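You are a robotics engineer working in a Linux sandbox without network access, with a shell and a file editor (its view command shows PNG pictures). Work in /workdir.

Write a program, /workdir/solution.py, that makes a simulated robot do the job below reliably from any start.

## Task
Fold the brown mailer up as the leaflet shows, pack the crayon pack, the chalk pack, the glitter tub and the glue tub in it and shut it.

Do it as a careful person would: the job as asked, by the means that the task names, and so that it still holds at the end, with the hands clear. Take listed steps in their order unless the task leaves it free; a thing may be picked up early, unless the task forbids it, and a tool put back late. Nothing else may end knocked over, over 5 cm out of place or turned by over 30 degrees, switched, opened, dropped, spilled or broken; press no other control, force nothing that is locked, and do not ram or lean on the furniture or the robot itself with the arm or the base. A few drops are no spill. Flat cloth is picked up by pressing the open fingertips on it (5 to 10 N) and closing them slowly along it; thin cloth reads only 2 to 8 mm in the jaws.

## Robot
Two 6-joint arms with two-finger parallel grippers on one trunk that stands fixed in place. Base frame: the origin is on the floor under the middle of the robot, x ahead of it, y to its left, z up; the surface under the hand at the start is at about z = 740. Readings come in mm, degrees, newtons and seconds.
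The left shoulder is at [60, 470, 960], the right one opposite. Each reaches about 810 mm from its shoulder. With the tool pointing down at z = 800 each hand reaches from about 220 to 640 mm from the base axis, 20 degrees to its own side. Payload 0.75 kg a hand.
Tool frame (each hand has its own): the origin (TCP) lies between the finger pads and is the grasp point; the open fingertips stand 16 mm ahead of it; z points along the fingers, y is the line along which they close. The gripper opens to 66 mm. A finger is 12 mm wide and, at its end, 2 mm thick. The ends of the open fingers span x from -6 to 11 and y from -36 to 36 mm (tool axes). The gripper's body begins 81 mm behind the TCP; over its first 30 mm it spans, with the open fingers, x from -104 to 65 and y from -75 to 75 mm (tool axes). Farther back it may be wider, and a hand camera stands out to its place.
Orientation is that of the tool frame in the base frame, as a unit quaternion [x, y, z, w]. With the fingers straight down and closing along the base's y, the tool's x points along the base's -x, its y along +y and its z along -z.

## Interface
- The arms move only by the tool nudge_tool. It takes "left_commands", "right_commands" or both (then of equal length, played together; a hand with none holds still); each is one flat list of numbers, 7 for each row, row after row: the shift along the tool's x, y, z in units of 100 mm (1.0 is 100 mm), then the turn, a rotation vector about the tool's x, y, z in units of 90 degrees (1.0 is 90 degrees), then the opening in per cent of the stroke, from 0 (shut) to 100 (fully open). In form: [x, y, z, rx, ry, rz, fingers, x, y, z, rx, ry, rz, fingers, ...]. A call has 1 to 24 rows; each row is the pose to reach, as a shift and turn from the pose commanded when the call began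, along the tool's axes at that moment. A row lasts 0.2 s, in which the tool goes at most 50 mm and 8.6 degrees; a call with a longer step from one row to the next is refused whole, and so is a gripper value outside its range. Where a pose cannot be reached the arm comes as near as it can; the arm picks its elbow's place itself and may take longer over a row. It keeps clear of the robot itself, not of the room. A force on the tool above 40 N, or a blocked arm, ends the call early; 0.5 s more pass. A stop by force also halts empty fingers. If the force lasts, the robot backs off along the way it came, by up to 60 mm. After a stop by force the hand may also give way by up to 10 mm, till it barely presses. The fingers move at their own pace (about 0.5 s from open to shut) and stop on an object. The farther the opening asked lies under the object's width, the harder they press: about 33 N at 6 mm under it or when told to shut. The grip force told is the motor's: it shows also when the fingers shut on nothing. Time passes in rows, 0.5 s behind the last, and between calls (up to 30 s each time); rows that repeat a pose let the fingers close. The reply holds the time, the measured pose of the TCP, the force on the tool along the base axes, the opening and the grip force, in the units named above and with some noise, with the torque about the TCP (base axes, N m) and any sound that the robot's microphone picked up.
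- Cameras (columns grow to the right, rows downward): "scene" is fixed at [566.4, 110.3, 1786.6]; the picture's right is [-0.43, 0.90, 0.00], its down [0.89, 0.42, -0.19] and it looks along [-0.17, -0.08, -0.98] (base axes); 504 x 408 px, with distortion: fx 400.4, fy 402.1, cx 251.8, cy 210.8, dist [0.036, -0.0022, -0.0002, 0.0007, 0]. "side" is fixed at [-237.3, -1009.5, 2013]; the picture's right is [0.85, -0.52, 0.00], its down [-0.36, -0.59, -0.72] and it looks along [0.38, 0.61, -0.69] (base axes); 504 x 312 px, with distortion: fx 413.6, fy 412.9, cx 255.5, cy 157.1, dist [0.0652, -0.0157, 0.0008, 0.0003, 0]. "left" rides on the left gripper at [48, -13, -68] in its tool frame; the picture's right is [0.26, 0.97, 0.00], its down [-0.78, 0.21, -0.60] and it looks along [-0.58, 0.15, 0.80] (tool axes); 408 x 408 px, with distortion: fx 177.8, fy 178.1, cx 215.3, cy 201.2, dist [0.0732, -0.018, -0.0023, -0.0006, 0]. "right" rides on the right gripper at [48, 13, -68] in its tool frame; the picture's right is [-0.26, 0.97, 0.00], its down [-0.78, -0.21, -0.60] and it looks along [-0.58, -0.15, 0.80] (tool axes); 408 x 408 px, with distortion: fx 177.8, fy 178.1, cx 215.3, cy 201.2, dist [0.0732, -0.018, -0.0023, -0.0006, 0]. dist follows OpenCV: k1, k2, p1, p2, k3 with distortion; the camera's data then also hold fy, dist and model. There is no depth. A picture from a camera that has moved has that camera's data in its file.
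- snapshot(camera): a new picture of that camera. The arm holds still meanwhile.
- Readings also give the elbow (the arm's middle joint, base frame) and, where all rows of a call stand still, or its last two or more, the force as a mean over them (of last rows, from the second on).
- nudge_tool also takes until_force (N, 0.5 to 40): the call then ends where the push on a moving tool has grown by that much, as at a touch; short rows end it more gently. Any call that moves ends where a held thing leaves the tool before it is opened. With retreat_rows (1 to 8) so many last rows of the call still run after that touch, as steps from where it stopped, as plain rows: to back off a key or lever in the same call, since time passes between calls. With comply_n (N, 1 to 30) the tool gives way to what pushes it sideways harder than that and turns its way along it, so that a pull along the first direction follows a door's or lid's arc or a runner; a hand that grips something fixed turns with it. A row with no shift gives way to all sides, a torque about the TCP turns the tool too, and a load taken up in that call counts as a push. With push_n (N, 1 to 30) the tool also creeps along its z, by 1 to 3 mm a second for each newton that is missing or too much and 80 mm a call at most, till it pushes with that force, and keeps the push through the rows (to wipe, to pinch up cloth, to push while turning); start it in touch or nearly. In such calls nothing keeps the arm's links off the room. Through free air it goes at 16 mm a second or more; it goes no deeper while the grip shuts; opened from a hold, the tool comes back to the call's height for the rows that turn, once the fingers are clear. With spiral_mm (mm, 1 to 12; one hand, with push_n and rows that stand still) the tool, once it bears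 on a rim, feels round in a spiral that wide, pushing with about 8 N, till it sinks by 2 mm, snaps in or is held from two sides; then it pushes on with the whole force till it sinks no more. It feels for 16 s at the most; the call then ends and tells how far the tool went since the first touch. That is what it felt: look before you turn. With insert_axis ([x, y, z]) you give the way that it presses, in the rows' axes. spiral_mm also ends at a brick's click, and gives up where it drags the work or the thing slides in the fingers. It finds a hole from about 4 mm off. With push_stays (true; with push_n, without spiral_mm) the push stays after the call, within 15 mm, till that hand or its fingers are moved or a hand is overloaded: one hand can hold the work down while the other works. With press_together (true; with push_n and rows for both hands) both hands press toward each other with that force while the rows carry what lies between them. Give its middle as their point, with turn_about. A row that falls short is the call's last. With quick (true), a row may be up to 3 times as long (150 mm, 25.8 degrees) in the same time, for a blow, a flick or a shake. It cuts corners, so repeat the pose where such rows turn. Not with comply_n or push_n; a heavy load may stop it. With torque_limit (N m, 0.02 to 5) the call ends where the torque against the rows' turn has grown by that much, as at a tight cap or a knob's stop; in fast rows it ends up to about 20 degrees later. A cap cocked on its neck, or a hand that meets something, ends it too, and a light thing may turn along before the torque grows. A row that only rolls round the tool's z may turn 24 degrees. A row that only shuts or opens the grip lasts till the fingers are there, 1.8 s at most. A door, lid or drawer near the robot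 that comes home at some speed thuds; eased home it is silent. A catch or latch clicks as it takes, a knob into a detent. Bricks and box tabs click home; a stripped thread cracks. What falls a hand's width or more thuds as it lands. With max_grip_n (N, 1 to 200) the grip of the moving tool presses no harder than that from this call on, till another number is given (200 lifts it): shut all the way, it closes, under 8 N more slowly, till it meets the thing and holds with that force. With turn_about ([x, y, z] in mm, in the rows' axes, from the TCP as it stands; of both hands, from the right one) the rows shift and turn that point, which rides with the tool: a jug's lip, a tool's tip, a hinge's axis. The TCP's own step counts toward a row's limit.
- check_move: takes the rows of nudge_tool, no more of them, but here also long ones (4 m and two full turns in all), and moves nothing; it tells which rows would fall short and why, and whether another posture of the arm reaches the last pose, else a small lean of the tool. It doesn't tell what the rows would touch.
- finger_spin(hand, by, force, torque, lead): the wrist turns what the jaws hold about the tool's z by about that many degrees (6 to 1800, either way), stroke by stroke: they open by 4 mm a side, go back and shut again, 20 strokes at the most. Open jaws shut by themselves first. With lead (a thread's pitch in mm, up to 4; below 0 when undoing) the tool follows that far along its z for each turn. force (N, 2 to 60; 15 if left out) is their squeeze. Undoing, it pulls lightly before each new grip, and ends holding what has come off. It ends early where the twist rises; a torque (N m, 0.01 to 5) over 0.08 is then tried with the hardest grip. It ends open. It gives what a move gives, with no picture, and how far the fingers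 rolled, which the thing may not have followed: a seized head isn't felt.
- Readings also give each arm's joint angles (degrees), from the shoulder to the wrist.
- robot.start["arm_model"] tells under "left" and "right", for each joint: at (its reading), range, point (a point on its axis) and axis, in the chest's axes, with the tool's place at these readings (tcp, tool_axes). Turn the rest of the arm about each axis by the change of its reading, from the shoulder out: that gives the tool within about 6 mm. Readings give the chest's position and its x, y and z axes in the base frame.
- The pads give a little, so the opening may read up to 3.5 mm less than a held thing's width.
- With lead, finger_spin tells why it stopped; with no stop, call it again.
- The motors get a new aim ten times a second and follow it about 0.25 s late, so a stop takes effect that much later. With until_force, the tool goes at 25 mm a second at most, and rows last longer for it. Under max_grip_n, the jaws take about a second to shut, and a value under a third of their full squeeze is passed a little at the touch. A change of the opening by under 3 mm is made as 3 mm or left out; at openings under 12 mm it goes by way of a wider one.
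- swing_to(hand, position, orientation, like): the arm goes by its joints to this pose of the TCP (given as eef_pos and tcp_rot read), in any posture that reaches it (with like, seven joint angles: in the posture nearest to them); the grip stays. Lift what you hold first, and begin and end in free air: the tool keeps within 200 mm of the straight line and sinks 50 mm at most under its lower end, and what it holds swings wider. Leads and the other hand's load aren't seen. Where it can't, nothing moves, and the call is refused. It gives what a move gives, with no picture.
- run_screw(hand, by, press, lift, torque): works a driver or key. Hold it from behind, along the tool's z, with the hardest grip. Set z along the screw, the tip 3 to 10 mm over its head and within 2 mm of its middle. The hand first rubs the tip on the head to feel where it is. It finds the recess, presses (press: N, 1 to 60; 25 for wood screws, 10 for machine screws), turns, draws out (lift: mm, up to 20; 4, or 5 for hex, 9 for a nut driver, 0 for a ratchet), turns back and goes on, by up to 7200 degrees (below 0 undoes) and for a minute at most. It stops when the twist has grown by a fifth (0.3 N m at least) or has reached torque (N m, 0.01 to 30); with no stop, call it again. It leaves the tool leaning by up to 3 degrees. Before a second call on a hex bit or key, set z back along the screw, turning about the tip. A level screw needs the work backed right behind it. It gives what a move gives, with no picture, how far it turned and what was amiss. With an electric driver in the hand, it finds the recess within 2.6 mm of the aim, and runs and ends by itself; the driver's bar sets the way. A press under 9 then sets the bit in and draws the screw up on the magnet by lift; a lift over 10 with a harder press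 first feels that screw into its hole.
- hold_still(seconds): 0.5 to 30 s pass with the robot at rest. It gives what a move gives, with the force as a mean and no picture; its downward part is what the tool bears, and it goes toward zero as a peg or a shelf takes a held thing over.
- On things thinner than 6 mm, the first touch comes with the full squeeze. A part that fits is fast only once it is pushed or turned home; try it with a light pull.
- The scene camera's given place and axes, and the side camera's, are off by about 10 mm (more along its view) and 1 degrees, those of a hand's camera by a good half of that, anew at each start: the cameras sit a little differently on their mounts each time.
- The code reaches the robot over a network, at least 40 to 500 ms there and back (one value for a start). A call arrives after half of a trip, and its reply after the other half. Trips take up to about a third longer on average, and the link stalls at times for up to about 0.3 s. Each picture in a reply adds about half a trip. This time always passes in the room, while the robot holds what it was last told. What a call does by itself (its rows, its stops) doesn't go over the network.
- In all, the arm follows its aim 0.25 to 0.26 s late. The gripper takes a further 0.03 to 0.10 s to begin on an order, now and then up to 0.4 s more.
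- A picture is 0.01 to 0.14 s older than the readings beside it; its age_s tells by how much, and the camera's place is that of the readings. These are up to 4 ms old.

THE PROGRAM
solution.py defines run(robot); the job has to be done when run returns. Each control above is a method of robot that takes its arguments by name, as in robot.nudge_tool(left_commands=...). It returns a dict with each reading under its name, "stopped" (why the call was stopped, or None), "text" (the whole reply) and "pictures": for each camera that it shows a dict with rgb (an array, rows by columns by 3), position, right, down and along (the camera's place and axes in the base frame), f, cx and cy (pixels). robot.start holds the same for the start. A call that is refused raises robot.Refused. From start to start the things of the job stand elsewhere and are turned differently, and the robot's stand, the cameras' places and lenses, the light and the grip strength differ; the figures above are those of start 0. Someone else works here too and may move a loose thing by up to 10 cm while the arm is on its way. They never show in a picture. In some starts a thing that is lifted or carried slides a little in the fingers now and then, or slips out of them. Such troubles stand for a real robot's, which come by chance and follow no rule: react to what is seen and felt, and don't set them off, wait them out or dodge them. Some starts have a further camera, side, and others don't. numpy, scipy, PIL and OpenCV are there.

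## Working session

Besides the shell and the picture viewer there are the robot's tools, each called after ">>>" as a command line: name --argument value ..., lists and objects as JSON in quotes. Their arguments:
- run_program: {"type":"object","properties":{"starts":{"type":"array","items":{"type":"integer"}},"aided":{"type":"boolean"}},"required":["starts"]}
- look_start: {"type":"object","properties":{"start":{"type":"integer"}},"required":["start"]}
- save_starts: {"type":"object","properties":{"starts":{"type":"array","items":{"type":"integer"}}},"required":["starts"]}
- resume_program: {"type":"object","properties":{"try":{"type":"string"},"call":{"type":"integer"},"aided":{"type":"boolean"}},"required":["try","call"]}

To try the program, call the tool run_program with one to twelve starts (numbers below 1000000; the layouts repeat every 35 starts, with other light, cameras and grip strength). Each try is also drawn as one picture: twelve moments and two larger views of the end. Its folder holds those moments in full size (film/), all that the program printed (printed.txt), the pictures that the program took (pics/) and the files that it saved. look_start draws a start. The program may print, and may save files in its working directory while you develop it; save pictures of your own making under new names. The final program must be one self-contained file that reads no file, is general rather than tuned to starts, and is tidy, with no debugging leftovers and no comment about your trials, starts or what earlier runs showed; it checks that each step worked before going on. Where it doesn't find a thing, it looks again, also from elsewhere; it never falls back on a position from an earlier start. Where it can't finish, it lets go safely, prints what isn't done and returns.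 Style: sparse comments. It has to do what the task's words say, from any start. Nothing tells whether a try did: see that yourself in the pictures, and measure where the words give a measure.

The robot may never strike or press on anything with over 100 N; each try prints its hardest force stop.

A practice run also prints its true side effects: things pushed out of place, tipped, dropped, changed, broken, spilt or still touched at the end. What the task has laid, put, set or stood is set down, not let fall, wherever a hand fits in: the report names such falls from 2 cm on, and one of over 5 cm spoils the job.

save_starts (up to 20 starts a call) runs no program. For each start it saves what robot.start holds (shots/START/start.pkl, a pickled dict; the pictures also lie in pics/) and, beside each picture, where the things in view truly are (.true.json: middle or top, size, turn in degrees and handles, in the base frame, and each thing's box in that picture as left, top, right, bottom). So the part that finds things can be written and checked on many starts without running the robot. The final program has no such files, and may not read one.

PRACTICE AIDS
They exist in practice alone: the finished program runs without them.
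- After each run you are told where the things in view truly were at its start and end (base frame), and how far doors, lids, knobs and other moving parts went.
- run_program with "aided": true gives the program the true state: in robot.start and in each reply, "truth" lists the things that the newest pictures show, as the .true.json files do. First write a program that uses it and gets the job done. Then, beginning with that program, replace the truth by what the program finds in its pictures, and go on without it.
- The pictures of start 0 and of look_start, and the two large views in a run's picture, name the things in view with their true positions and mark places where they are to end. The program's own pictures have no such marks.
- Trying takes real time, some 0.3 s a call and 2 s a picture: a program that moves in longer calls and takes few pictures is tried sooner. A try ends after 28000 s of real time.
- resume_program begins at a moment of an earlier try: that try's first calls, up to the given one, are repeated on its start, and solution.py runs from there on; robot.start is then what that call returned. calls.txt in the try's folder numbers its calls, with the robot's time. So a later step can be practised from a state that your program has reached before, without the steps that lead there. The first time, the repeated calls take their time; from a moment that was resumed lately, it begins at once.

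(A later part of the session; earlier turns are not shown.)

```bash
cd /workdir; cat src/prim.py; cat src/task.py
```

```text
class Section:
    """The upright plane across a crease. Angles rise from the table outside the crease and go on over it."""

    def __init__(self, box, u, v, out, flip=None, lean=0):
        self.origin, self.out, self.lean = box(u, v, HALF_THICK), box.axes @ [*out, 0], lean
        self.flip = flip or (1 if np.cross(self.out, UP) @ (self.origin - [60, 470, 0]) < 0 else -1)

    def way(self, angle):
        return self.out * cos(angle) + UP * sin(angle)

    def at(self, *links):
        return self.origin + sum(length * self.way(angle) for length, angle in zip(links[::2], links[1::2]))

    def push(self, down, inward=0):
        return -down * UP - inward * self.out

    def hand(self, point, angle, width=0, finger=0, load=NO_LOAD):
        """The hand pointing back along an angle, with its inner (+1) or outer (-1) fingertip at a point."""
        axes = tool_axes(-self.way(angle), self.way(angle + 90) * self.flip) @ spin([0, self.lean, 0])
        point = point + 4 * sin(abs(self.lean)) * self.way(angle)
        return (*put(fingertip(finger * self.flip, width), point, axes), width, load)


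def slot_pose(m, s, lean, w):
    along = -UP * cos(lean) - m.u * sin(lean)
    axes = tool_axes(along, m.v)
    if axes[2, 0] > 0: axes = tool_axes(along, -m.v)
    return put(np.array([8.0, 0, 16.5]), m(95 * s, 0, w), axes)


def carry(job, A, x, y, yaw):
    b = job.box
    places = lambda b: [Mailer(b.x + (x - b.x) * t, b.y + (y - b.y) * t, b.yaw + (yaw - b.yaw) * t, b.angles) for t in np.linspace(0, 1, 7)]
    room, s, lean = max((A.room([slot_pose(m, s, lean, 2) for m in places(b)]), s, lean) for s in (1, -1) for lean in (20, -20))
    job.travel({A: slot_pose(b, s, lean, 70)}, TABLE + 130, OPEN)
    print('carry', room, s, lean, job.refit(job.look(A))[::2]); b = job.box
    job.move({A: [slot_pose(b, s, lean, 8)]}, step=14, hold=2, free=True); job.settle(A)
    job.move({A: [(*slot_pose(b, s, lean, 0.5), OPEN, -4 * UP)]}, step=3, hold=1)
    job.grip(A, 20, rows=2, max_grip_n=12); w0 = A.width
    job.move({A: [(*slot_pose(m, s, lean, 0), None, -6 * UP) for m in places(b)]}, step=20, turn=6, hold=2); w = A.width
    job.grip(A, 46, rows=2, max_grip_n=200); job.move({A: [(A.aim[0] + UP * 70, A.aim[1], None, NO_LOAD)]})
    sync(job, 'left', 'scene', tag='carried w %.1f %.1f' % (w0, w))
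    if abs(wrap(job.box.yaw - yaw)) > 6: carry(job, A, x, y, yaw)


def prise(job, A, where, length, grip, tilt, gap=2.5, flip=None, look=True):
    s = Section(job.box, *where, flip)
    inside = 66 - gap - length
    hand = lambda d, w, t, width, load=NO_LOAD: s.hand(s.at(-d, 0, w, 90), 88.1 + t, width, 1, load)
    job.travel({A: hand(inside, 70, 0, 66)[:2]}, TABLE + 110, OPEN)
    if look: print(job.refit(job.look(A))[::2])
    s = Section(job.box, *where, flip)
    force = 16 + grip
    job.move({A: [hand(inside, 7, 0, 66)]}, step=14, hold=2, free=True); job.settle(A)
    job.move({A: [hand(inside, 1.5, 0, 66), hand(inside, 1.5, 0, 66, s.push(14, 2))]}, step=3, hold=2)
    down = 14 + force - A.force[2]; print('bears %.1f' % A.force[2])
    load = s.push(down, 0.2 * force)
    job.move({A: [hand(inside, 1.5, 0, 66, s.push(down, 0.09 * force))]}, hold=0)
    target = 66 - gap - 10 - tilt / 8
    job.grip(A, target, rows=6, max_grip_n=grip)
    w = A.width
    inside = -(A.tip(s.flip) - s.origin) @ s.out
    show(job, A, 'closed %.1f' % inside, s.flip)
    job.move({A: [(*hand(inside, 1.5, t, w)[:2], target, load) for t in np.linspace(0, tilt, 8)]}, step=20, turn=8, hold=0); show(job, A, 'tilt', s.flip)
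    truth(job, A.name)
    wide = min(OPEN, A.width + 7)
    p, axes = hand(inside, 1.5, tilt - 8, wide)[:2]
    job.move({A: [(p, axes, wide, s.push(down / 2)), (p, axes, wide, NO_LOAD), (p - 25 * axes[:, 2], axes), hand(inside + 10, 70, 15, wide)]}, step=14, turn=7, hold=1, max_grip_n=200)


def clasp(job, A, s, grip=20, down=12):
    """Close the upright hand on a flap that stands a little off the table, which stands it up between the fingers."""
    hand = lambda w, width, load=NO_LOAD: s.hand(s.at(-2, 0, w, 90), 88 if width > 20 else 90, width, 1, load)
    job.travel({A: hand(45, 66)[:2]}, 0, OPEN)
    job.move({A: [hand(7, 66)]}, step=14, hold=2, free=True); job.settle(A)
    job.move({A: [hand(1.5, 66), hand(1.5, 66, s.push(down))]}, step=3, hold=0)
    job.move({A: [hand(1.5, w, s.push(down)) for w in (62, 58, 54, 48, 42, 36, 30, 24, 18, 13)]}, hold=0, max_grip_n=grip); show(job, A, 'closing', s.flip); truth(job, A.name)
    job.move({A: [(*hand(1.5, 3)[:2], 0, s.push(down))]}, hold=3, max_grip_n=200); show(job, A, 'clasped', s.flip); truth(job, A.name)


def scoop(job, A, s, angle, length):
    depth = length * sin(angle) - 3.5
    low = lambda d, w: s.hand(s.at(length * cos(angle) - d, 0, w, 90), 44, 30, -1)
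    job.go(A, low(-14, 12), 30); job.settle(A)
    job.move({A: [low(-6, 0.5), low(depth, 0.5)]}, step=6, hold=1)
    r = length - 1.4 * depth - 2
    job.move({A: [(*s.hand(s.at(r, angle + 8), 44, 12)[:2], 12), s.hand(s.at(r, 40), 44, 0)]}, step=3, hold=3, max_grip_n=200)
    return r


def swing(s, r, a0, a1, stiffness):
    way = []
    for a in np.linspace(a0, a1, int(abs(a1 - a0) / 7) + 2):
        down = stiffness * np.interp(a, (40, 65, 90, 180), (0.2, 0.35, 1, 1))
        way.append(s.hand(s.at(r, a), a + 3, 0, 0, s.push(down, 0.28 * down)))
    return way


def kept_clear(m):
    """The mailer, moved out from the robot's stand if it would touch it."""
    axes, origins = m.frames()
    near = min((o + corner @ a[:, :2].T)[:, 0].min() for a, o, (corner, *_) in zip(axes, origins, SIDES))
    return m.moved(max(0, 126 - near))


def haul(job, A, x, y, yaw, lift=2):
    b = job.box
    p, axes = b.local(A.aim[0]), b.axes.T @ A.aim[1]
    n = int(abs(yaw - b.yaw) / 8) + 3
    places = [kept_clear(b.moved((x - b.x) * t, (y - b.y) * t, (yaw - b.yaw) * t)) for t in np.arange(1, n + 1) / n]
    way = [(m(*p) + lift * UP, m.axes @ axes, None, NO_LOAD) for m in places]
    job.move({A: [(A.aim[0] + lift * UP, A.aim[1], None, NO_LOAD)] + way + [(places[-1](*p), way[-1][1])]}, step=25, turn=7, hold=2)
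    job.box = places[-1]


def fork(job, A, s, angle, r, top=62, width=36):
    job.go(A, s.hand(s.at(top + 22, angle), angle + 3, width), width)
    job.move({A: [s.hand(s.at(r, angle), angle + 3, width)]}, step=22, hold=2, free=True)
    job.grip(A, 0, rows=3, max_grip_n=200)


def unfork(job, A, back=75, width=30):
    p, axes = A.aim
    job.move({A: [(p, axes, width, NO_LOAD)] * 3 + [(p - back * axes[:, 2], axes)]}, step=25, hold=0)


def pin_pose(m, side, u, v, w, lean=42):
    axes = tool_axes(-UP * cos(lean) - side * m.u * sin(lean), m.v)
    if axes[2, 0] > 0:
        axes = axes @ spin([0, 0, 180])
    return put(np.array([9.3, 0, 16]), m(side * u, v, w), axes)


def pin(job, A, side, u, v, w=3, force=14, width=60):
    job.go(A, pin_pose(job.box, side, u, v, w + 30), width)
    job.move({A: [pin_pose(job.box, side, u, v, w + 6)]}, step=14, hold=2, free=True); job.settle(A, 1.5)
    job.move({A: [pin_pose(job.box, side, u, v, w - 1), (*pin_pose(job.box, side, u, v, w - 1), None, -force * UP)]}, step=3, hold=1)


def unpin(job, A):
    p, axes = A.aim
    job.move({A: [(p, axes, None, NO_LOAD), (p + 15 * UP, axes), (p + 15 * UP - 130 * axes[:, 2], axes)]}, step=30, hold=0)


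def ear_way(m, side, end, flip, swivel, most, r=38, h=25):
    """The shut fingers' way in behind an ear and round its crease; end is -1 at the front wall and 1 at the back."""
    s, sense = Section(m, side * 103.3, 0, (side * cos(swivel), sin(swivel)), flip), np.sign(most)
    wall, now = m.angles["front" if end < 0 else "back"], m.angles["front ear" if end < 0 else "back ear", side]
    wall = max(wall, 80) if most < 0 else wall
    up, inward = end * m.v * cos(wall) + UP * sin(wall), UP * cos(wall) - end * m.v * sin(wall)
    way = lambda a: side * m.u * cos(a) + inward * sin(a)
    spot = lambda a, off=6.5: m(100 * side, 61.5 * end, HALF_THICK) + r * way(a) + h * up - sense * off * way(a + 90)
    hand = lambda point, a, push=0: s.hand(point, np.interp(abs(a), (0, 60), (38, 42)), 0, 0, sense * push * way(a + 90))
    behind = spot(0, 26 + 55 * sin(max(0, -now)))
    return ([hand(behind + 50 * s.way(38), 0), hand(behind, 0)], [hand(spot(a), a, 1.5) for a in np.linspace(0, most, 12)],
            [hand(spot(a), a) for a in np.linspace(most - 15 * sense, 72 * sense, 4)] + [hand(spot(72 * sense) + 60 * s.way(42), 72)])


def roll_spot(s, outer, inner, r, off=0):
    return s.at(63, outer, 6.8, outer + inner / 10, r, outer + inner, off, outer + inner - 90)


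def raise_way(s, r):
    pose = lambda a, b: s.hand(roll_spot(s, a, b, r), a + b + 3, 0)
    return ([pose(0, b) for b in (95, 105)] + [pose(a, np.interp(a, (0, 25, 50, 85), (112, 102, 86, 57))) for a in np.linspace(0, 85, 11)],
            [pose(a, np.interp(a, (45, 85), (82, 57))) for a in np.linspace(77, 45, 5)])


def lid_way(box, r, flip):
    s = Section(box, 0, 61.5, (0, 1), flip)
    pose = lambda a, h, n=0: s.hand(s.at(183, a, r, h, -1.5 if n else 0, 90), h + 3, 0, 0, s.push(n))
    up = [pose(a, np.interp(a, (0, 60, 98), (80, 84, 96))) for a in range(7, 92, 7)] + [pose(98, 96, 8)]
    over = [pose(a, np.interp(a, (98, 152), (96, 138)), np.interp(a, (98, 120, 150), (8, 5, 3))) for a in range(104, 153, 6)]
    back = [pose(a, np.interp(a, (80, 152), (90, 138))) for a in range(144, 79, -8)]
    return up, over + (over[-1:] + over[-2:1:-1] + over[3:]) * 4, back


def places_between(b, x, y, yaw):
    n = int(abs(yaw - b.yaw) / 8) + 3
    return [kept_clear(b.moved((x - b.x) * t, (y - b.y) * t, (yaw - b.yaw) * t)) for t in np.arange(n + 1) / n]


def tow(job, A, x, y, yaw, r=36):
    """Move the mailer by its front wall."""
    b, wall = job.box, job.box.angles["front"]
    section = lambda m, flip, lean: Section(m, 0, -61.5, (0, -1), flip, lean)
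    held = lambda s: s.hand(s.at(r, 88), 89)
    def merit(flip, lean):
        s = section(b, flip, lean)
        return min(20, A.room([s.hand(s.at(84, wall), 85)] + [held(section(m, flip, lean)) for m in places_between(b, x, y, yaw)])) - abs(lean) / 10
    room, flip, lean = max((merit(flip, lean), flip, lean) for flip in (1, -1) for lean in (0, 15, -15, 30, -30))
    print('tow', room, flip, lean)
    s = section(b, flip, lean)
    job.go(A, s.hand(s.at(88, wall), 85, 50), 50)
    job.move({A: [s.hand(s.at(r + 2, wall), 85, 50)]}, step=22, hold=1, free=True)
    job.move({A: [(*held(s)[:2], 0)]}, step=4, hold=3, max_grip_n=200)
    haul(job, A, x, y, yaw)
    unfork(job, A, 60, 44)


def press_way(s, r, start, end, tilts):
    """The shut fingers' way that folds a raised panel flat from outside, and lets it come back."""
    hand = lambda a, off=4: s.hand(s.at(r, a, off, a - 90), np.interp(a, *tilts), 0)
    p, axes = hand(start, 24)[:2]
    back = [hand(a) for a in np.arange(end - 10, 74, -12)] + [hand(72, 12)]
    return ([(p - 40 * axes[:, 2], axes), hand(start, 24)] + [hand(a) for a in np.linspace(start, end, 14)],
            back + [(back[-1][0] - 50 * back[-1][1][:, 2], back[-1][1])])


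def press(job, A, where, r, start, end, tilts, flips=(1, -1), leans=(0, 20, -20, 35, -35)):
    ways = {(flip, lean): press_way(Section(job.box, *where, flip, lean), r, start, end, tilts) for flip in flips for lean in leans}
    room, key = max((min(15, A.room(sum(way, []))) - abs(key[1]) / 10, key) for key, way in ways.items())
    print('press', room, key)
    down, back = ways[key]
    return down, back


def roll_way(s, side, clamp):
    """The fingers across the side wall's corner: one holds the outer wall up, the other turns the inner wall down."""
    low = lambda outer, r=46: s.at(r, outer, 2, outer - 90)
    def push(outer, tilt, width, force, swung=0):
        p, axes, *rest = s.hand(low(outer), tilt, width, -1, s.push(force / 6, force))
        turn = rot(UP, -25 * side * swung) @ rot(s.way(tilt), 70 * side * swung)
        return (low(outer) + turn @ (p - low(outer)), turn @ axes, *rest)
    def astride(inner):
        deeper = np.interp(inner, (115, 142), (0, 1))
        tip = s.at(63, 90, 6.8, np.interp(inner, (50, 120), (130, 178)), 22 + 33 * deeper, 90 + inner, 1.5, inner)
        across = tip - low(89)
        tilt = np.degrees(np.arctan2(-across @ s.out, across[2])) * (1 - deeper) + 97 * deeper
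        width = min(OPEN, (low(90) - tip) @ s.out / sin(tilt))
        load = s.push(np.interp(inner, (115, 145, 160, 168), (1, 5, 4, 0)), np.interp(inner, (110, 140), (clamp, 1)))
        return s.hand(tip + 16 * deeper * side * np.cross(UP, s.out), tilt, width, 1, load)
    rise = [s.hand(s.at(out, 0, w, 90), 42, 0, -1) for out, w in ((110, 40), (78, 9), (50, 9))]
    rise += [push(a, np.interp(a, (40, 78), (42, 24)), 0, max(0, a - 40) / 24) for a in (30, 42, 54, 66, 78)]
    rise += [push(78, 24, w, 1.6) for w in (20, 40, 64)]
    turns = np.linspace(0, 1, 9)
    stand = [push(84, 24 + 18 * t, 64, 1.8, t) for t in turns] + [push(86, 42, w, 1.8, 1) for w in (52, 42, 34, 27, 27, 27)]
    stand += [push(89, 42, w, clamp, 1) for w in (26, 26, 26, 45, 64)] + [push(89, 30 + 12 * t, 64, clamp, t) for t in turns[::-1]]
    down = [astride(b) for b in (*range(60, 111, 10), *range(115, 151, 5), 156, 162, 162, 168, 168, 168, 173, 173, 173, 177.5)]
    return rise, stand if clamp > 3 else [push(88, 30, 64, clamp)], down


def seat(job, A, side):
    b = job.box
    at = lambda axes, w, force=0: (*put(fingertip(), b(97 * side, -30, w), axes), 0, -force * UP)
    axes = max((tool_axes(-UP + lean * b.v, b.v * s) for s in (1, -1) for lean in (0, 0.15)), key=lambda a: merit(A, b, [at(a, 66)]))
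    job.go(A, at(axes, 90), 0); job.move({A: [at(axes, 72)]}, step=8, hold=2, free=True); job.settle(A)
    job.move({A: [at(axes, 66), at(axes, 66, 18)]}, step=3, hold=3); show(job, A, 'seat')
    job.move({A: [at(axes, 66), at(axes, 100)]}, hold=0)
    job.box = b.bent({("outer", side): 90, ("top", side): 90, ("inner", side): 90, ("front ear", side): 90, ("back ear", side): 90, "front": 89, "back": 89})


def hold_side(job, A, side, force=8):
    ways = []
    for flip, lean, tilt in product((1, -1), (0, 15, -15, 25, -25), (90, 84)):
        s = Section(job.box, 100 * side, -12, (side, 0), flip, lean)
        way = [s.hand(s.at(95, 90), tilt, 40), s.hand(s.at(40, 90), tilt, 40), s.hand(s.at(40, 90), tilt, 0, 0, s.push(force))]
        ways.append((merit(A, job.box, way) - abs(lean) / 10 + tilt / 3, len(ways), way))
    score, k, way = max(ways); print('hold', score - 30, k)
    job.go(A, way[0], 40)
    job.move({A: [way[1]]}, step=20, hold=2, free=True); job.settle(A, 1.5)
    job.grip(A, 0, max_grip_n=200); job.move({A: [way[2]]}, hold=0)


def raise_side(job, A, side):
    s3, s1 = (Section(job.box, side * u, 0, (side, 0), -1) for u in (173.1, 103.3))
    r = scoop(job, A, s3, job.box.angles["inner", side], 59.2)
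    into, turn, up, ease = strip_way(s1, r)
    job.move({A: into}, step=8, hold=2, free=True); job.settle(A); job.grip(A, 0)
    job.move({A: turn + up + ease}, step=14, hold=0); unfork(job, A, 75, 30)
    job.box = job.box.bent({("outer", side): 46, ("top", side): 41, ("inner", side): 13})


def roll_side(job, A, side, clamp):
    s = Section(job.box, 103.3 * side, -43 if clamp > 3 else -30, (side, 0), -1)
    rise, stand, down = roll_way(s, side, clamp)
    print('roll room', A.room(rise), A.room(stand), A.room(down))
    job.go(A, rise[0], 0)
    for part in (rise[1:] + stand, down[:7], down[7:]):
        job.move({A: part}, step=6, hold=2, max_grip_n=200); show(job, A, '%.0f' % A.squeeze, s.flip); truth(job, 'left', 'right')
    unfork(job, A, 90, 30)
    job.box = job.box.bent({("outer", side): 90, ("top", side): 80, ("inner", side): 100})


def merit(arm, box, poses):
    """How well these poses keep off the joints' limits, and the hand's body off the mailer."""
    room = arm.room(poses)
    return room if room < 0 else min(15, room, box.distance(np.vstack([p + BODY @ axes.T for p, axes, *_ in poses])) - 6)


def fold_ear(job, A, side, end, most=140, repeats=0):
    ways = {(flip, swivel): ear_way(job.box, side, end, flip, swivel, most) for flip in (1, -1) for swivel in (0, 10, -10, 20, -20, 30, -30)}
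    shape = job.box.bent({"back": 84}) if most < 0 else job.box
    score, key = max((merit(A, shape, sum(way, [])) - abs(key[1]) / 10, key) for key, way in ways.items())
    print('ear', side, end, round(score), key)
    into, fold, out = ways[key]
    job.go(A, into[0], 0)
    again = fold[-1:] * 2 + fold[-2:-6:-1] + fold[-4:]
    job.move({A: into[1:] + fold + again * repeats + fold[-1:] * 3 + out}, step=16, hold=0)
    job.box = job.box.bent({("front ear" if end < 0 else "back ear", side): 68 * np.sign(most)})


def stand_front(job, A, r=40):
    s = Section(job.box, 30, -61.5, (0, -1))
    wall = job.box.angles["front"]
    job.go(A, s.hand(s.at(88, wall), 85, 50), 50)
    job.move({A: [s.hand(s.at(r + 2, wall), 85, 50)]}, step=22, hold=1, free=True)
    job.move({A: [s.hand(s.at(r, 93), 92, 0)]}, step=4, hold=3, max_grip_n=200)
    unfork(job, A, 60, 44)


def hold_back(job, A, side, r=45):
    s = Section(job.box, 116 * side, 61.5, (0, 1), side, -58)
    wall = job.box.angles["back"]
    p, axes = s.hand(s.at(r, wall), 88)[:2]
    job.go(A, (p - 62 * axes[:, 2], axes), 60)
    job.move({A: [(p, axes)]}, step=22, hold=2, free=True)
    job.move({A: [s.hand(s.at(r, a), 90, w) for a, w in zip(np.linspace(wall, 90, 6), (44, 34, 26, 18, 12, 0))]}, hold=3, max_grip_n=200)
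    job.box = job.box.bent({"back": 90})


def prop_pose(m, side, wall, w, u=137, roll=16, lean=43):
    """The open hand across the flat back ear: one fingertip over the flap, the other finger's edge behind the ear."""
    axes = rot(UP * cos(lean) + side * m.u * sin(lean), roll * side) @ pin_pose(m, side, 0, 0, 0, lean)[1]
    rear = np.sign(axes[:, 1] @ m.v)
    p = put(np.array([9.3, -rear * OPEN / 2, 16]), m(side * u, 0, w), axes)[0]
    depth = np.arange(75)
    u, v, h = m.local(p + np.column_stack([-0.7 - 0.365 * depth, rear * (OPEN / 2 + 0.1 * depth), 16 - depth]) @ axes.T).T
    return p - m.v * (v - 63 - h / np.tan(np.radians(wall)))[(h < 60) & (abs(u) < 155)].min(), axes


def prop(job, A, side, wall=91, force=14):
    """Pin the flap down with one finger while the other stands the back wall up by its flat ear."""
    at = lambda wall, w: prop_pose(job.box, side, wall, w)
    p, axes = at(job.box.angles["back"] - 9, 9)
    job.go(A, (p - 80 * axes[:, 2], axes), OPEN)
    job.move({A: [(p, axes)]}, step=20, hold=1, free=True)
    job.move({A: [at(wall, 8)]}, step=8, hold=2, free=True); job.settle(A, 1.5)
    job.move({A: [at(wall, 2), (*at(wall, 2), None, -force * UP)]}, step=3, hold=1)
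    job.box = job.box.bent({"back": 88})


def hold_front(job, A, r=36):
    s = Section(job.box, 20, -61.5, (0, -1))
    wall = job.box.angles["front"]
    job.go(A, s.hand(s.at(88, wall), 85, 50), 50)
    job.move({A: [s.hand(s.at(r + 2, wall), 85, 50)]}, step=22, hold=1, free=True)
    job.move({A: [s.hand(s.at(r, 92), 92, 0)]}, step=4, hold=3, max_grip_n=200)
    job.move({A: [s.hand(s.at(r, 92), 92, 0, 0, s.push(8))]}, hold=0)


def strip_way(s, r):
    """From a hold on the inner wall: on to the narrow strip beyond it, round the strip's crease and up with the outer wall."""
    held = lambda a, b: s.hand(s.at(69.8, a, r, a + b), a + b + 3, 0)
    deep = lambda d, width: s.hand(s.at(66.4, 22, d, 44), 47, width)
    turn = lambda a, b: s.hand(s.at(63, a, 3.4, a + b), a + b + 8, 0)
    return ([held(a, 44 - a) for a in (0, 8, 15, 22)] + [deep(r + 3, 13)] * 2 + [deep(0, 13)],
            [turn(a, b) for a, b in zip(np.linspace(22, 14, 10), np.linspace(20, 88, 10))],
            [turn(a, np.interp(a, (14, 85), (88, 45))) for a in np.linspace(14, 85, 11)],
            [turn(a, 42) for a in np.linspace(77, 45, 5)])


# ---------------------------------------------------------------- the job

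CLEAR = 1010.0


class Job(Rig):
    def __init__(self, robot):
        super().__init__(robot)
        self.box = None
        self.scene_mount = np.zeros(6)

    def park(self, *arms, height=CLEAR):
        self.travel({arm: (np.array([250, -600.0 * arm.sign, CLEAR]), DOWN) for arm in arms}, height, OPEN)

    def aside(self, arm):
        self.go(arm, (np.array([370, self.box.y - 300 * arm.sign, TABLE + 200]), rot(UP, 25 * arm.sign) @ DOWN))

    def go(self, arm, pose, opening=None):
        """Travel by the lowest way that keeps clear of the mailer; the hand may back off along itself at each end."""
        opening = arm.opening if opening is None else opening
        start, best = arm.aim, (-np.inf, None)
        behind = lambda pose, d: (pose[0] - d * pose[1][:, 2], pose[1])
        for height, out, into in sorted(product((0, TABLE + 110, TABLE + 190, CLEAR), (0, 70), (0, 70)),
                                        key=lambda c: max(c[0] - TABLE, 0) + c[1] + c[2]):
            between = [behind(start, out)] + arm.route(behind(pose, into), height, start=behind(start, out))
            way = between + [pose][:into]
            gap = self.box.distance(hand_points(between, max(opening, arm.opening))) if arm.room(way[1:]) >= 0 else -np.inf
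            if gap > best[0]:
                best = gap, way
            if gap >= 16:
                break
        if best[0] < 7:
            raise Failed(f"the {arm.name} hand finds no free way")
        if not self.move({arm: [(*w[:2], opening, NO_LOAD) for w in best[1]]}, hold=2, free=True):
            raise Failed("a hand was stopped on its way")

    def look(self, arm=None):
        view = View(self.snapshot(arm.name if arm else "scene"), arm)
        view.pose = view.placed(arm.mount, arm.cal) if arm else view.placed(self.scene_mount)
        return view

    def survey_poses(self, arm, blank):
        """Hand poses of many orientations, each where its camera shows the most of the blank."""
        start = View(self.robot.start["pictures"][arm.name])
        p, axes = Arm(arm.name, self.robot.start).reading
        eye, look = axes.T @ (start.given[0] - p), axes.T @ start.given[1]
        edges = blank(0, 0) + SAMPLES[:, 1:3] @ blank.axes.T[:2]
        for twist, outward, sideways, height in ((0, 5, 0, 170), (-55, 30, 20, 110), (-105, 15, -10, 120),
                                                 (0, 40, -15, 90), (55, 10, -25, 110), (105, 30, 10, 120)):
            best = 0, None
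            for x in range(290, 521, 38):
                for y in np.arange(-300, 201, 50) + blank.y:
                    p = np.array([x, y, TABLE + height])
                    axes = rot(UP, heading(p - arm.shoulder)) @ spin([sideways, -outward, 0]) @ rot(UP, twist) @ DOWN
                    if arm.solve(p, axes, 8) is None or (p - 120 * axes[:, 2])[0] < 250:
                        continue
                    pose = p + axes @ eye, axes @ look
                    seen = start.holds(start.project(edges, pose), 40) & ((edges - pose[0]) @ pose[1][:, 2] > 0)
                    score = seen @ (1 / np.linalg.norm(edges - pose[0], axis=1))
                    if score > best[0]:
                        best = score, (p, axes)
            if best[1]:
                yield best[1]

    def survey(self):
        for arm in self.arms:
            self.anchor(arm)
        self.park(*self.arms)
        scene = self.look()
        blank, score = match_blank(scene, np.arange(-180, 180, 4), (350, 150), 400)
        if score < 0.5:
            raise Failed("the flat mailer is not to be seen")
        views = {arm: [] for arm in self.arms}
        for arm in self.arms:
            for pose in list(self.survey_poses(arm, blank)):
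                self.travel({arm: pose}, TABLE + 120)
                views[arm].append(self.look(arm))
            self.park(arm, height=0)
        self.scene_mount, self.box = calibrate(self.arms, scene, [v for p in zip(*views.values()) for v in p], blank)
        for arm in self.arms:
            arm.aim = arm.pose

    def refit(self, view, hinges=(), reaches=(12, 8, 5, 3), spread=(6, 6, 2), bend=15):
        """Move the mailer's model onto its outline in a view. What the arm is off by there goes into the model."""
        eye, look = view.pose
        centre = view.arm.tip() if view.arm else eye
        start = self.box.moved(dz=TABLE - self.box.z)
        model = lambda x: start.moved(*x[:4]).bent({n: start.angles[n] + d for n, d in zip(hinges, x[7:])})
        pose = lambda x: (centre + spin(x[4:7]) @ (eye - centre), spin(x[4:7]) @ look)
        spread = np.r_[spread, 1.5, 0.5, 0.5, 0.3, [bend] * len(hinges)]
        x = np.zeros(len(spread))
        for reach in reaches:
            view.pose = pose(x)
            outline = Outline(view, model(x), reach)
            misfit = lambda x: outline.misfit(model(x).frames(), pose(x))
            x, deviation = adjust(misfit, x, spread, reach / 4)
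        self.box = model(x)
        return x, deviation, int((np.abs(misfit(x)) < 1).sum()), int(outline.expected.sum())
```

```bash
cd /workdir; cat src/see.py; cat old/exp_053.py; cat old/exp_031.py
```

```text
# ---------------------------------------------------------------- the mailer's shape

def mirrored(half):
    return half + [(-u, v) for u, v in half[::-1]]


def cut_panels():
    """name: (parent, a point on the crease, the flat panel's way out from it, convex outline)"""
    tuck = [(86.3, 244.3), (86.3, 279), (81, 292.5), (67, 298.7)]
    panels = {
        "floor": (None, (0, 61.5), (0, -1), mirrored([(103.3, -62.5), (103.3, 62.5)])),
        "front": ("floor", (0, -61.5), (0, -1), mirrored([(100, -124), (100, -61.5)])),
        "back": ("floor", (0, 61.5), (0, 1), mirrored([(100, 61.5), (100, 124.6)])),
        "lid": ("back", (0, 124.6), (0, 1), mirrored([(92, 124.6), (92, 244.3)])),
        "tuck": ("lid", (0, 244.3), (0, 1), mirrored(tuck)),
    }
    ear = [(100, 65), (155.5, 65), (155.5, 106), (131, 119.7), (100, 122)]
    wing = [(92, 126.5), (103, 130), (115, 136.5), (133, 158), (144.3, 178), (144.3, 217.3), (92, 235.3)]
    for s in (1, -1):
        for name, parent, u, outline in (
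                ("outer", "floor", 103.3, [(103.3, -62.7), (166.3, -62.7), (166.3, 62.7), (103.3, 62.7)]),
                ("top", ("outer", s), 166.3, [(166.3, -58.5), (173.1, -58.4), (173.1, 58.4), (166.3, 58.5)]),
                ("inner", ("top", s), 173.1, [(173.1, -58.4), (232.3, -55.8), (232.3, 55.8), (173.1, 58.4)]),
                ("front ear", "front", 100, [(a, -b) for a, b in ear[::-1]]),
                ("back ear", "back", 100, ear),
                ("wing", "lid", 92, wing)):
            panels[name, s] = parent, (s * u, 0), (s, 0), [(s * a, b) for a, b in outline[::s]]
    return panels


PANELS = cut_panels()
NAMES = list(PANELS)
HALF_THICK = 1.5


def panel_sides(outline):
    a = np.array(outline, float)
    along = np.roll(a, -1, 0) - a
    length = np.linalg.norm(along, axis=1)
    along /= length[:, None]
    return a, along, np.column_stack([along[:, 1], -along[:, 0]]), length


SIDES = [panel_sides(PANELS[name][3]) for name in NAMES]


def edge_samples(spacing=6):
    """Rows of panel, u, v, outward u, outward v, and whether the edge is a slot's."""
    rows = []
    for index, (name, sides) in enumerate(zip(NAMES, SIDES)):
        for corner, along, out, length in zip(*sides):
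            n = int((length - 3) / spacing)
            for t in (np.arange(n) + 0.5) / max(n, 1) * (length - 3) + 1.5:
                u, v = corner + along * t
                notch = name == "front" and abs(u) < 13 and v < -120
                tab = abs(u) > 232 and 20 < abs(v) < 46
                if not notch and not tab:
                    rows.append((index, u, v, *out, 0))
    rows += [(0, s * u, t * v, s * d, 0, 1) for s in (1, -1) for t in (1, -1)
             for u, d in ((92.7, 1), (97.3, -1)) for v in (24, 30, 36, 42)]
    return np.array(rows)


SAMPLES = edge_samples()


class Mailer:
    def __init__(self, x, y, yaw, angles=None, z=TABLE):
        self.x, self.y, self.yaw, self.z = x, y, yaw, z
        self.angles = dict(angles or dict.fromkeys(NAMES, 0.0))
        self.axes = rot(UP, yaw)
        self.u, self.v = self.axes[:, 0], self.axes[:, 1]

    def __call__(self, u, v, w=0.0):
        return np.array([self.x, self.y, self.z]) + self.axes @ [u, v, w]

    def local(self, point):
        return (np.asarray(point) - self(0, 0)) @ self.axes

    def moved(self, dx=0, dy=0, turn=0, dz=0):
        return Mailer(self.x + dx, self.y + dy, self.yaw + turn, self.angles, self.z + dz)

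    def bent(self, angles):
        return Mailer(self.x, self.y, self.yaw, {**self.angles, **angles}, self.z)

    def frames(self):
        """For each panel, the turn and shift from the flat blank's (u, v, 0) to the room."""
        out = {None: (self.axes, self(0, 0, HALF_THICK))}
        for name, (parent, (u, v), (du, dv), _) in PANELS.items():
            axes, origin = out[parent]
            fold, pivot = spin(np.array([dv, -du, 0]) * self.angles[name]), np.array([u, v, 0.0])
            out[name] = axes @ fold, origin + axes @ (pivot - fold @ pivot)
        return np.array([out[n][0] for n in NAMES]), np.array([out[n][1] for n in NAMES])

    def point(self, name, u, v, w=0.0):
        axes, origins = self.frames()
        return origins[NAMES.index(name)] + axes[NAMES.index(name)] @ [u, v, w]

    def distance(self, points):
        """How near the points come to the card."""
        nearest = np.inf
        for axes, origin, (corner, _, normal, _) in zip(*self.frames(), SIDES):
            local = (points - origin) @ axes
            beside = np.maximum((local[:, :2] @ normal.T - (corner * normal).sum(1)).max(1), 0)
            nearest = min(nearest, np.hypot(beside, local[:, 2]).min())
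        return nearest - HALF_THICK

    def hits(self, eye, points):
        """How far along each ray (1 at its point) each panel is met; inf where it is missed."""
        out = []
        for axes, origin, (corner, _, normal, _) in zip(*self.frames(), SIDES):
            start, ray = (eye - origin) @ axes, (points - eye) @ axes
            t = -start[2] / np.where(np.abs(ray[:, 2]) < 1e-6, 1e-6, ray[:, 2])
            spot = start[:2] + t[:, None] * ray[:, :2]
            inside = (spot @ normal.T - (corner * normal).sum(1) < 0.5).all(1)
            out.append(np.where(inside & (t > 0), t, np.inf))
        return np.array(out).T


# ---------------------------------------------------------------- pictures

def sample(image, pixels):
    return map_coordinates(image, [pixels[..., 1], pixels[..., 0]], order=1, mode="nearest")


def dot(a, b):
    return (a * b).sum(-1)


class View:
    def __init__(self, picture, arm=None):
        self.picture, self.arm, self.rgb = picture, arm, picture["rgb"]
        self.given = np.array(picture["position"]), np.column_stack([picture[k] for k in ("right", "down", "along")])
        if arm:
            self.q, self.tool = arm.q.copy(), arm.reading
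        smooth = cv2.GaussianBlur(self.rgb.astype(np.float32), (0, 0), 0.7)
        self.warmth = np.log((smooth[..., 0] + 8) / (smooth[..., 2] + 8))
        self.light = smooth.mean(2)
        self.pose = self.given

    def placed(self, mount, cal=None):
        """The camera's true pose, for an error of its mount and a calibration of its arm."""
        p, axes = self.given
        if not self.arm:
            return p + mount[:3], spin(mount[3:]) @ axes
        tool = self.tool[1]
        return self.arm.correct(self.q, p + tool @ mount[:3], spin(tool @ mount[3:]) @ axes, cal)

    def project(self, points, pose=None):
        p, axes = pose or self.pose
        local = (points - p) @ axes
        depth = np.maximum(local[..., 2], 1e-3)
        x, y = np.clip(local[..., 0] / depth, -2, 2), np.clip(local[..., 1] / depth, -2, 2)
        c = self.picture
        k1, k2, p1, p2 = c.get("dist", np.zeros(4))[:4]
        r2 = np.minimum(x * x + y * y, 3.5)
        k = 1 + k1 * r2 + k2 * r2 * r2
        return np.stack([c["f"] * (x * k + 2 * p1 * x * y + p2 * (r2 + 2 * x * x)) + c["cx"],
                         c.get("fy", c["f"]) * (y * k + 2 * p2 * x * y + p1 * (r2 + 2 * y * y)) + c["cy"]], -1)

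    def holds(self, pixels, border=3):
        return ((pixels > border) & (pixels < np.array(self.rgb.shape[1::-1]) - 1 - border)).all(-1)

    def from_above(self, image, corner, size, scale, height):
        """An image resampled on a level plane; rows run along x and columns along y."""
        x, y = np.meshgrid(*(c + scale * np.arange(n) for c, n in zip(corner, size)), indexing="ij")
        pixels = self.project(np.stack([x, y, np.full_like(x, height)], -1)).astype(np.float32)
        return cv2.remap(image, pixels[..., 0], pixels[..., 1], cv2.INTER_LINEAR)

    def card_or_table(self):
        """+1 for card, -1 for the bare table and 0 for anything dark."""
        bright = self.light > 0.38 * np.percentile(self.light, 90)
        counts, edges = np.histogram(self.warmth[bright], 24, (-0.35, 0.25))
        table = edges[np.convolve(counts, [1, 2, 1], "same").argmax()]
        return (np.clip((self.warmth - table - 0.27) / 0.12, -1, 1) * bright).astype(np.float32)


def peaks(strength, offsets, floor):
    """For each row, the place of the highest peak to a fraction of a step, and whether it counts."""
    rows, best = np.arange(len(strength)), strength.argmax(1)
    top = strength[rows, best]
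    near = (best[:, None] + np.arange(-3, 4)).clip(0, len(offsets) - 1)
    weight = np.maximum(strength[rows[:, None], near] - 0.5 * top[:, None], 0) + 1e-9
    return dot(weight, offsets[near]) / weight.sum(1), (top > floor) & (best > 0) & (best < len(offsets) - 1)


def image_normals(view, pose, points, tangents):
    pixels = view.project(points, pose)
    along = view.project(points + 0.2 * tangents, pose) - pixels
    return pixels, along[:, ::-1] * [-1, 1] / (np.linalg.norm(along, axis=1, keepdims=True) + 1e-9)


class Outline:
    """The card's edges against the table or the room, as found near where a view should show them."""

    def __init__(self, view, mailer, reach):
        eye = view.pose[0]
        index = SAMPLES[:, 0].astype(int)
        axes, origins = (a[index] for a in mailer.frames())
        local = np.column_stack([SAMPLES[:, 1:3], np.zeros(len(index))])
        middle = origins + np.einsum("nij,nj->ni", axes, local)
        out, face = np.einsum("nij,nj->ni", axes[:, :, :2], SAMPLES[:, 3:5]), axes[:, :, 2]
        tangent, distance = np.cross(face, out), np.linalg.norm(middle - eye, axis=1)
        across = np.cross(tangent, middle - eye)
        across *= (np.sign(dot(across, out)) / np.linalg.norm(across, axis=1))[:, None]
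        local[:, 2] = np.where(dot(across, face) > 0, 1, -1) * np.where(dot(face, eye - middle) * dot(across, face) > 0, 1.5, 0.8)
        points = middle + face * local[:, 2:]
        pixels, normals = image_normals(view, view.pose, points, tangent)
        normals *= np.sign(dot(normals, view.project(points + across) - pixels))[:, None]
        beside = mailer.hits(eye, points + across * (0.8 + 2.5 * distance / view.picture["f"])[:, None])
        slot = SAMPLES[:, 5] > 0
        beside[slot, 0] = np.inf
        self.expected = (np.isinf(beside).all(1) & view.holds(pixels) & (dot(across, out) > 0.12)
                         & ~(slot & (distance > 2 * view.picture["f"])))
        offsets = np.arange(-reach - 3, reach + 3.1, 0.5)
        line = pixels[self.expected, None] + normals[self.expected, None] * offsets[:, None]
        warmth, light = sample(view.warmth, line), sample(view.light, line)
        clear = (light[:, 12:] > np.maximum(0.7 * light[:, :-12], 40)) & (warmth[:, :-12] - warmth[:, 12:] > 0.16)
        strength = (warmth[:, 4:-8] - warmth[:, 8:-4]) * cv2.dilate(clear.astype(np.uint8), np.ones((1, 5)))
        found, good = peaks(strength * (1 - 0.3 * (offsets[6:-6] / reach) ** 2), offsets[6:-6], 0.08)
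        keep = np.flatnonzero(self.expected)[good]
        self.view, self.index, self.local, self.normals = view, index[keep], local[keep], normals[keep]
        self.pixels = pixels[keep] + self.normals * found[good, None]

    def misfit(self, frames, pose):
        points = frames[1][self.index] + np.einsum("nij,nj->ni", frames[0][self.index], self.local)
        return dot(self.view.project(points, pose) - self.pixels, self.normals)


def adjust(misfit, x, spread, scale, rounds=3, noise=0.7):
    """Robust least squares with a prior about zero. Returns the parameters and their deviations."""
    for _ in range(rounds):
        error = misfit(x)
        slope = np.column_stack([(misfit(x + 0.02 * e) - error) / 0.02 for e in np.eye(len(x))])
        weight = 1 / (1 + (error / scale) ** 2) / noise ** 2
        normal = slope.T @ (slope * weight[:, None]) + np.diag(spread ** -2.0)
        x = x - np.linalg.solve(normal, slope.T @ (weight * error) + x / spread ** 2)
    return x, np.sqrt(np.diag(np.linalg.inv(normal)))


def match_blank(view, yaws, middle, reach, scale=4.0):
    """The flat blank's best place in a view, and the share of its pattern that agrees."""
    half = 100
    steps = half + int(reach / scale)
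    corner = np.array(middle[:2]) - steps * scale
    seen = view.from_above(view.card_or_table(), corner, (2 * steps + 1,) * 2, scale, TABLE + 3)
    best = -1, None
    for yaw in yaws:
        shape = np.zeros((2 * half + 1,) * 2, np.uint8)
        for corners, *_ in SIDES:
            spots = corners @ rot(UP, yaw)[:2, :2].T / scale + half
            cv2.fillConvexPoly(shape, np.round(spots[:, ::-1] * 16).astype(np.int32), 1, shift=4)
        ring = np.ones((11, 11))
        pattern = cv2.erode(shape, ring) * -0.6 + 2.0 * shape - cv2.dilate(shape, ring)
        score = cv2.matchTemplate(seen, pattern.astype(np.float32), cv2.TM_CCORR) / np.abs(pattern).sum()
        i, j = np.unravel_index(score.argmax(), score.shape)
        if score[i, j] > best[0]:
            best = score[i, j], Mailer(*(corner + scale * (np.array([i, j]) + half)), yaw)
    return best[::-1]


def finger_edges(width):
    """Points and directions along the fingers' outlines, in the tool frame."""
    points, tangents = [], []
    for a, b, n in (((16.5, 17.9, -20), (9.7, 3.2, 13.8), 14), ((7.5, 0.05, 16.3), (1, 0.05, 15.8), 5),
                    ((-1.66, 0.34, 12.95), (-23, 6.3, -45), 16)):
        points.append(np.linspace(a, b, n) + [0, width / 2, 0])
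        tangents.append(np.tile(unit(np.subtract(b, a)), (n, 1)))
    points, tangents = np.vstack(points), np.vstack(tangents)
    return np.vstack([points, points * [1, -1, 1]]), np.vstack([tangents, tangents * [-1, 1, -1]])


def find_mount(views, width):
    """How a hand camera sits on its gripper, from the open fingers in its pictures."""
    view, light = views[0], np.mean([v.light for v in views], 0)
    (p, axes), (eye, look) = view.tool, view.given
    pose = lambda m: (axes.T @ (eye - p) + m[:3], spin(m[3:]) @ axes.T @ look)
    points, tangents = finger_edges(width)
    normals = image_normals(view, pose(np.zeros(6)), points, tangents)[1]
    shifts = np.stack(np.meshgrid(*[np.arange(-20, 20.1, 2)] * 3), -1).reshape(-1, 1, 3)
    pixels = view.project(points - shifts, pose(np.zeros(6)))
    contrast = np.clip(sample(light, pixels + 3 * normals) - sample(light, pixels - 3 * normals), -50, 50)
    inside = view.holds(pixels)
    mount = np.r_[shifts[(dot(contrast, inside) / (inside.sum(1) + 15)).argmax(), 0], 0, 0, 0]
    for reach in (10, 6, 3):
        pixels, normals = image_normals(view, pose(mount), points, tangents)
        offsets = np.arange(-reach - 1, reach + 1.1, 0.5)
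        profile = sample(light, pixels[:, None] + normals[:, None] * offsets[:, None])
        found, good = peaks(profile[:, 4:] - profile[:, :-4], offsets[2:-2], 12)
        good &= view.holds(pixels)
        misfit = lambda m: (dot(view.project(points, pose(m)) - pixels, normals) - found)[good]
        mount = adjust(misfit, mount, np.array([7, 7, 7, 0.5, 0.5, 0.5]), reach / 4, noise=0.4)[0]
    if (np.abs(misfit(mount)) < 1).sum() < 35:
        raise Failed("a hand camera does not show its fingers")
    return mount


ARM_SPREAD = np.array([1, 1, 1, 2.5, 2.5, 3.5, 4, 4, 2, 0.4, 0.4, 0.1])
SCENE_SPREAD = np.array([10, 10, 15, 1, 1, 1.0])


def calibrate(arms, scene, views, blank):
    """Fit both arms' errors, the scene camera's and the blank's place to pictures of the flat blank."""
    for arm in arms:
        arm.mount = find_mount([v for v in views if v.arm is arm], arm.width)
    mounts = {arm: arm.mount for arm in arms}
    spread = np.r_[40, 40, 5, SCENE_SPREAD, np.tile(np.r_[ARM_SPREAD, 0.3, 0.3, 0.3, 0.3, 0.3, 0.3], 2)]
    part = {arm: slice(9 + 18 * i, 27 + 18 * i) for i, arm in enumerate(arms)}

    def placed(view, x):
        if not view.arm:
            return view.placed(x[3:9])
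        return view.placed(mounts[view.arm] + x[part[view.arm]][12:], x[part[view.arm]][:12])

    def misfit(x):
        frames = blank.moved(*x[:3]).frames()
        return np.concatenate([o.misfit(frames, placed(o.view, x)) for o in outlines])

    x, outlines = np.zeros(len(spread)), []
    for view in [scene] + views:
        view.pose = placed(view, x)
        outlines.append(lock_on(view, blank.moved(*x[:3])))
        x = adjust(misfit, x, spread, 6 if len(outlines) < 7 else 3, rounds=2)[0]
    for reach in (5, 3):
        for view in [scene] + views:
            view.pose = placed(view, x)
        outlines = [Outline(view, blank.moved(*x[:3]), reach) for view in [scene] + views]
        x = adjust(misfit, x, spread, 0.7)[0]
    frames = blank.moved(*x[:3]).frames()
    for arm in arms:
        agree = [(np.abs(o.misfit(frames, placed(o.view, x))) < 1).sum() for o in outlines if o.view.arm is arm]
        if sum(n > 40 for n in agree) < 3:
            raise Failed(f"the {arm.name} hand's pictures do not agree on the blank")
        arm.cal, arm.mount = x[part[arm]][:12], mounts[arm] + x[part[arm]][12:]
    return x[3:9], blank.moved(*x[:3])


def lock_on(view, blank):
    """The flat blank's edges in a view whose pose is only roughly known."""
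    found = match_blank(view, blank.yaw + np.arange(-9, 10, 3), blank(0, 0), 60)[0]
    back = blank.axes @ found.axes.T
    p, axes = blank(0, 0) + back @ (view.pose[0] - found(0, 0)), back @ view.pose[1]
    pose = lambda m: (p + m[:3], spin(m[3:]) @ axes)
    m, frames = np.zeros(6), blank.frames()
    for reach in (10, 7, 5, 3):
        view.pose = pose(m)
        outline = Outline(view, blank, reach)
        m = adjust(lambda m: outline.misfit(frames, pose(m)), m, np.array([10, 10, 10, 2.5, 2.5, 2.5]), reach / 4)[0]
    return outline
def experiment(job, tag):
    L, R = job.arms
    job.anchor(L)
    if tag == 'front up':
        sync(job, 'left', 'scene')
        s = Section(job.box, 45, -61.5, (0, -1))
        fork(job, L, s, job.box.angles['front'], 26)
        way = swing(s, 26, 75, 140, 7)
        for _ in range(4):
            way += swing(s, 26, 140, 140, 7) + swing(s, 26, 133, 100, 3) + swing(s, 26, 107, 140, 7)
        job.move({L: way + way[-1:] * 3 + swing(s, 26, 133, 84, 0)}, hold=0); unfork(job, L, 65, 36)
        sync(job, 'left', 'scene', tag='worked')
        prise(job, L, (0, 244.3, (0, 1)), 54.4, 14, 46)
        sync(job, 'left', 'scene', tag='set')
        s = Section(job.box, 0, 244.3, (0, 1)); job.flip = s.flip
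        r = scoop(job, L, s, job.box.angles['tuck'], 54.4)
        job.move({L: swing(s, r, 42, 80, 3)}, hold=1); job.box = job.box.bent({'tuck': 80})
        haul(job, L, 328, 240, -88, lift=5)
        s = Section(job.box, 0, 244.3, (0, 1), job.flip)
        job.move({L: swing(s, r, 84, 125, 5) + swing(s, r, 118, 80, 0)}, hold=0); unfork(job, L, 40, 40)
        sync(job, 'left', 'scene', tag='let go'); ckpt(job, 'at S1')
    if tag in ('front up', 'at S1'):
        prise(job, L, (-173.1, 0, (-1, 0)), 59.2, 11, 42, flip=-1)
        sync(job, 'left', 'scene', tag='prised')
        s = Section(job.box, 0, 244.3, (0, 1), job.flip)
        fork(job, L, s, 80, 36, top=44, width=50)
        job.anchor(R); pin(job, R, 1, 150, -8)
        up, over, back = lid_way(job.box, 36, job.flip)
        job.move({L: up}, step=25, hold=0); unpin(job, R)
        job.move({L: over + over[-1:] * 3 + back}, step=28, hold=0)
        unfork(job, L, 45); job.park(R, height=0)
        sync(job, 'left', 'scene', tag='set'); ckpt(job, 'back up')
        tow(job, L, 385, 215, 85)
        sync(job, 'left', 'scene', tag='turned'); ckpt(job, 'turned')
    pin(job, R, -1, 150, 0)
    prise(job, L, (173.1, 0, (1, 0)), 59.2, 11, 42, flip=-1)
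    sync(job, 'left', 'scene', tag='prised'); ckpt(job, 'B prised')
class Section:
    """The upright plane across a crease. Angles rise from the table outside the crease and go on over it."""

    def __init__(self, box, u, v, out, flip=None):
        self.origin, self.out = box(u, v, HALF_THICK), box.axes @ [*out, 0]
        self.flip = flip or (1 if np.cross(self.out, UP) @ (self.origin - [60, 470, 0]) < 0 else -1)

    def way(self, angle):
        return self.out * cos(angle) + UP * sin(angle)

    def at(self, *links):
        return self.origin + sum(length * self.way(angle) for length, angle in zip(links[::2], links[1::2]))

    def hand(self, point, angle, width=0, finger=0, load=NO_LOAD):
        """The hand pointing back along an angle, with its inner (+1) or outer (-1) fingertip at a point."""
        axes = tool_axes(-self.way(angle), self.way(angle + 90) * self.flip)
        return (*put(fingertip(finger * self.flip, width), point, axes), width, load)


def prise(job, A, where, length, grip, press, tilt, gap=2.5):
    s = Section(job.box, *where)
    inside = 66 - gap - length
    hand = lambda d, w, t, width, load=NO_LOAD: s.hand(s.at(-d, 0, w, 90), 88.2 + t, width, 1, load)
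    job.travel({A: hand(inside, 80, 0, 66)[:2]}, TABLE + 110, OPEN)
    print(job.refit([job.look(A)], spread=(6, 6, 2), reaches=(14, 8, 5, 3))[::2])
    s = Section(job.box, *where)
    job.move({A: [hand(inside, 7, 0, 66)]}, step=12, hold=2, free=True); job.settle(A)
    job.move({A: [hand(inside, 1.5, 0, 66), hand(inside, 1.5, 0, 66, -press * UP)]}, step=3, hold=1)
    job.grip(A, 46, rows=6, max_grip_n=grip)
    w = A.width
    inside = -(A.tip(s.flip) - s.origin) @ s.out
    show(job, A, 'closed %.1f' % inside, s.flip)
    job.move({A: [(*hand(inside, 1.5, t, w)[:2], 46, -press * UP) for t in np.linspace(0, tilt, 8)[1:]]}, step=4, turn=4, hold=0); show(job, A, 'tilt', s.flip)
    truth(job, A.name)
    job.move({A: [(*hand(inside, 1.5, tilt - 8, w)[:2], w, NO_LOAD), hand(inside, 4.5, 20, 66), hand(inside, 8, 5, 66), hand(inside, 50, 0, 66)]}, step=8, turn=6, hold=1, max_grip_n=200)


def scoop(job, A, where, angle, length):
    s = Section(job.box, *where)
    depth = length * sin(angle) - 3.5
    low = lambda d, w: s.hand(s.at(length * cos(angle) - d, 0, w, 90), 44, 30, -1)
    job.travel({A: low(-10, 10)[:2]}, TABLE + 90, 30); job.settle(A)
    job.move({A: [low(-6, 0.5), low(depth, 0.5)]}, step=6, hold=1); show(job, A, 'under', -s.flip)
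    r = length - 1.4 * depth - 2
    job.move({A: [(*s.hand(s.at(r, angle + 8), 44, 12)[:2], 12), s.hand(s.at(r, 40), 44, 0)]}, step=3, hold=3, max_grip_n=200); show(job, A, 'gripped')
    return s, r


def front(job, L):
    where = (45, -61.5, (0, -1))
    s, r = scoop(job, L, where, job.box.angles['front'], 62.5); truth(job, 'left', tag='r %.0f' % r)
    swing = lambda r, a0, a1, press=4: [s.hand(s.at(r, a), a + 3, 0, 0, -press * UP) for a in np.linspace(a0, a1, 8)]
    job.move({L: swing(r, 42, 78)}, hold=0); truth(job, 'left')
    job.move({L: swing(r, 75, 42, 0) + [s.hand(s.at(r, 40), 44, 18), s.hand(s.at(r, 40), 44, 18), s.hand(s.at(24, 40), 44, 18), s.hand(s.at(24, 40), 44, 0)]}, step=6, hold=3); show(job, L, 'regrip'); truth(job, 'left')
    job.move({L: swing(24, 42, 90, 5)}, hold=0); show(job, L); truth(job, 'left')
    job.move({L: swing(24, 90, 135, 7)}, hold=1); show(job, L); truth(job, 'left')
    job.move({L: swing(24, 135, 75, 0) + [s.hand(s.at(24, 72), 75, 24), s.hand(s.at(28, 72), 75, 24), s.hand(s.at(85, 72), 80, 30)]}, step=10, hold=1)


def experiment(job, tag):
    L, R = job.arms
    job.anchor(L)
    sync(job)
    prise(job, L, (0, -61.5, (0, -1)), 51.5, 10, 22, 40, gap=5)
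    sync(job, 'left', 'scene', tag='set'); ckpt(job, 'front prised')
    front(job, L)
    sync(job, 'left', 'scene', tag='set'); ckpt(job, 'front up')
    prise(job, L, (0, 244.3, (0, 1)), 54.4, 9, 20, 46)
    sync(job, 'left', 'scene', tag='set'); ckpt(job, 'tuck prised')
```

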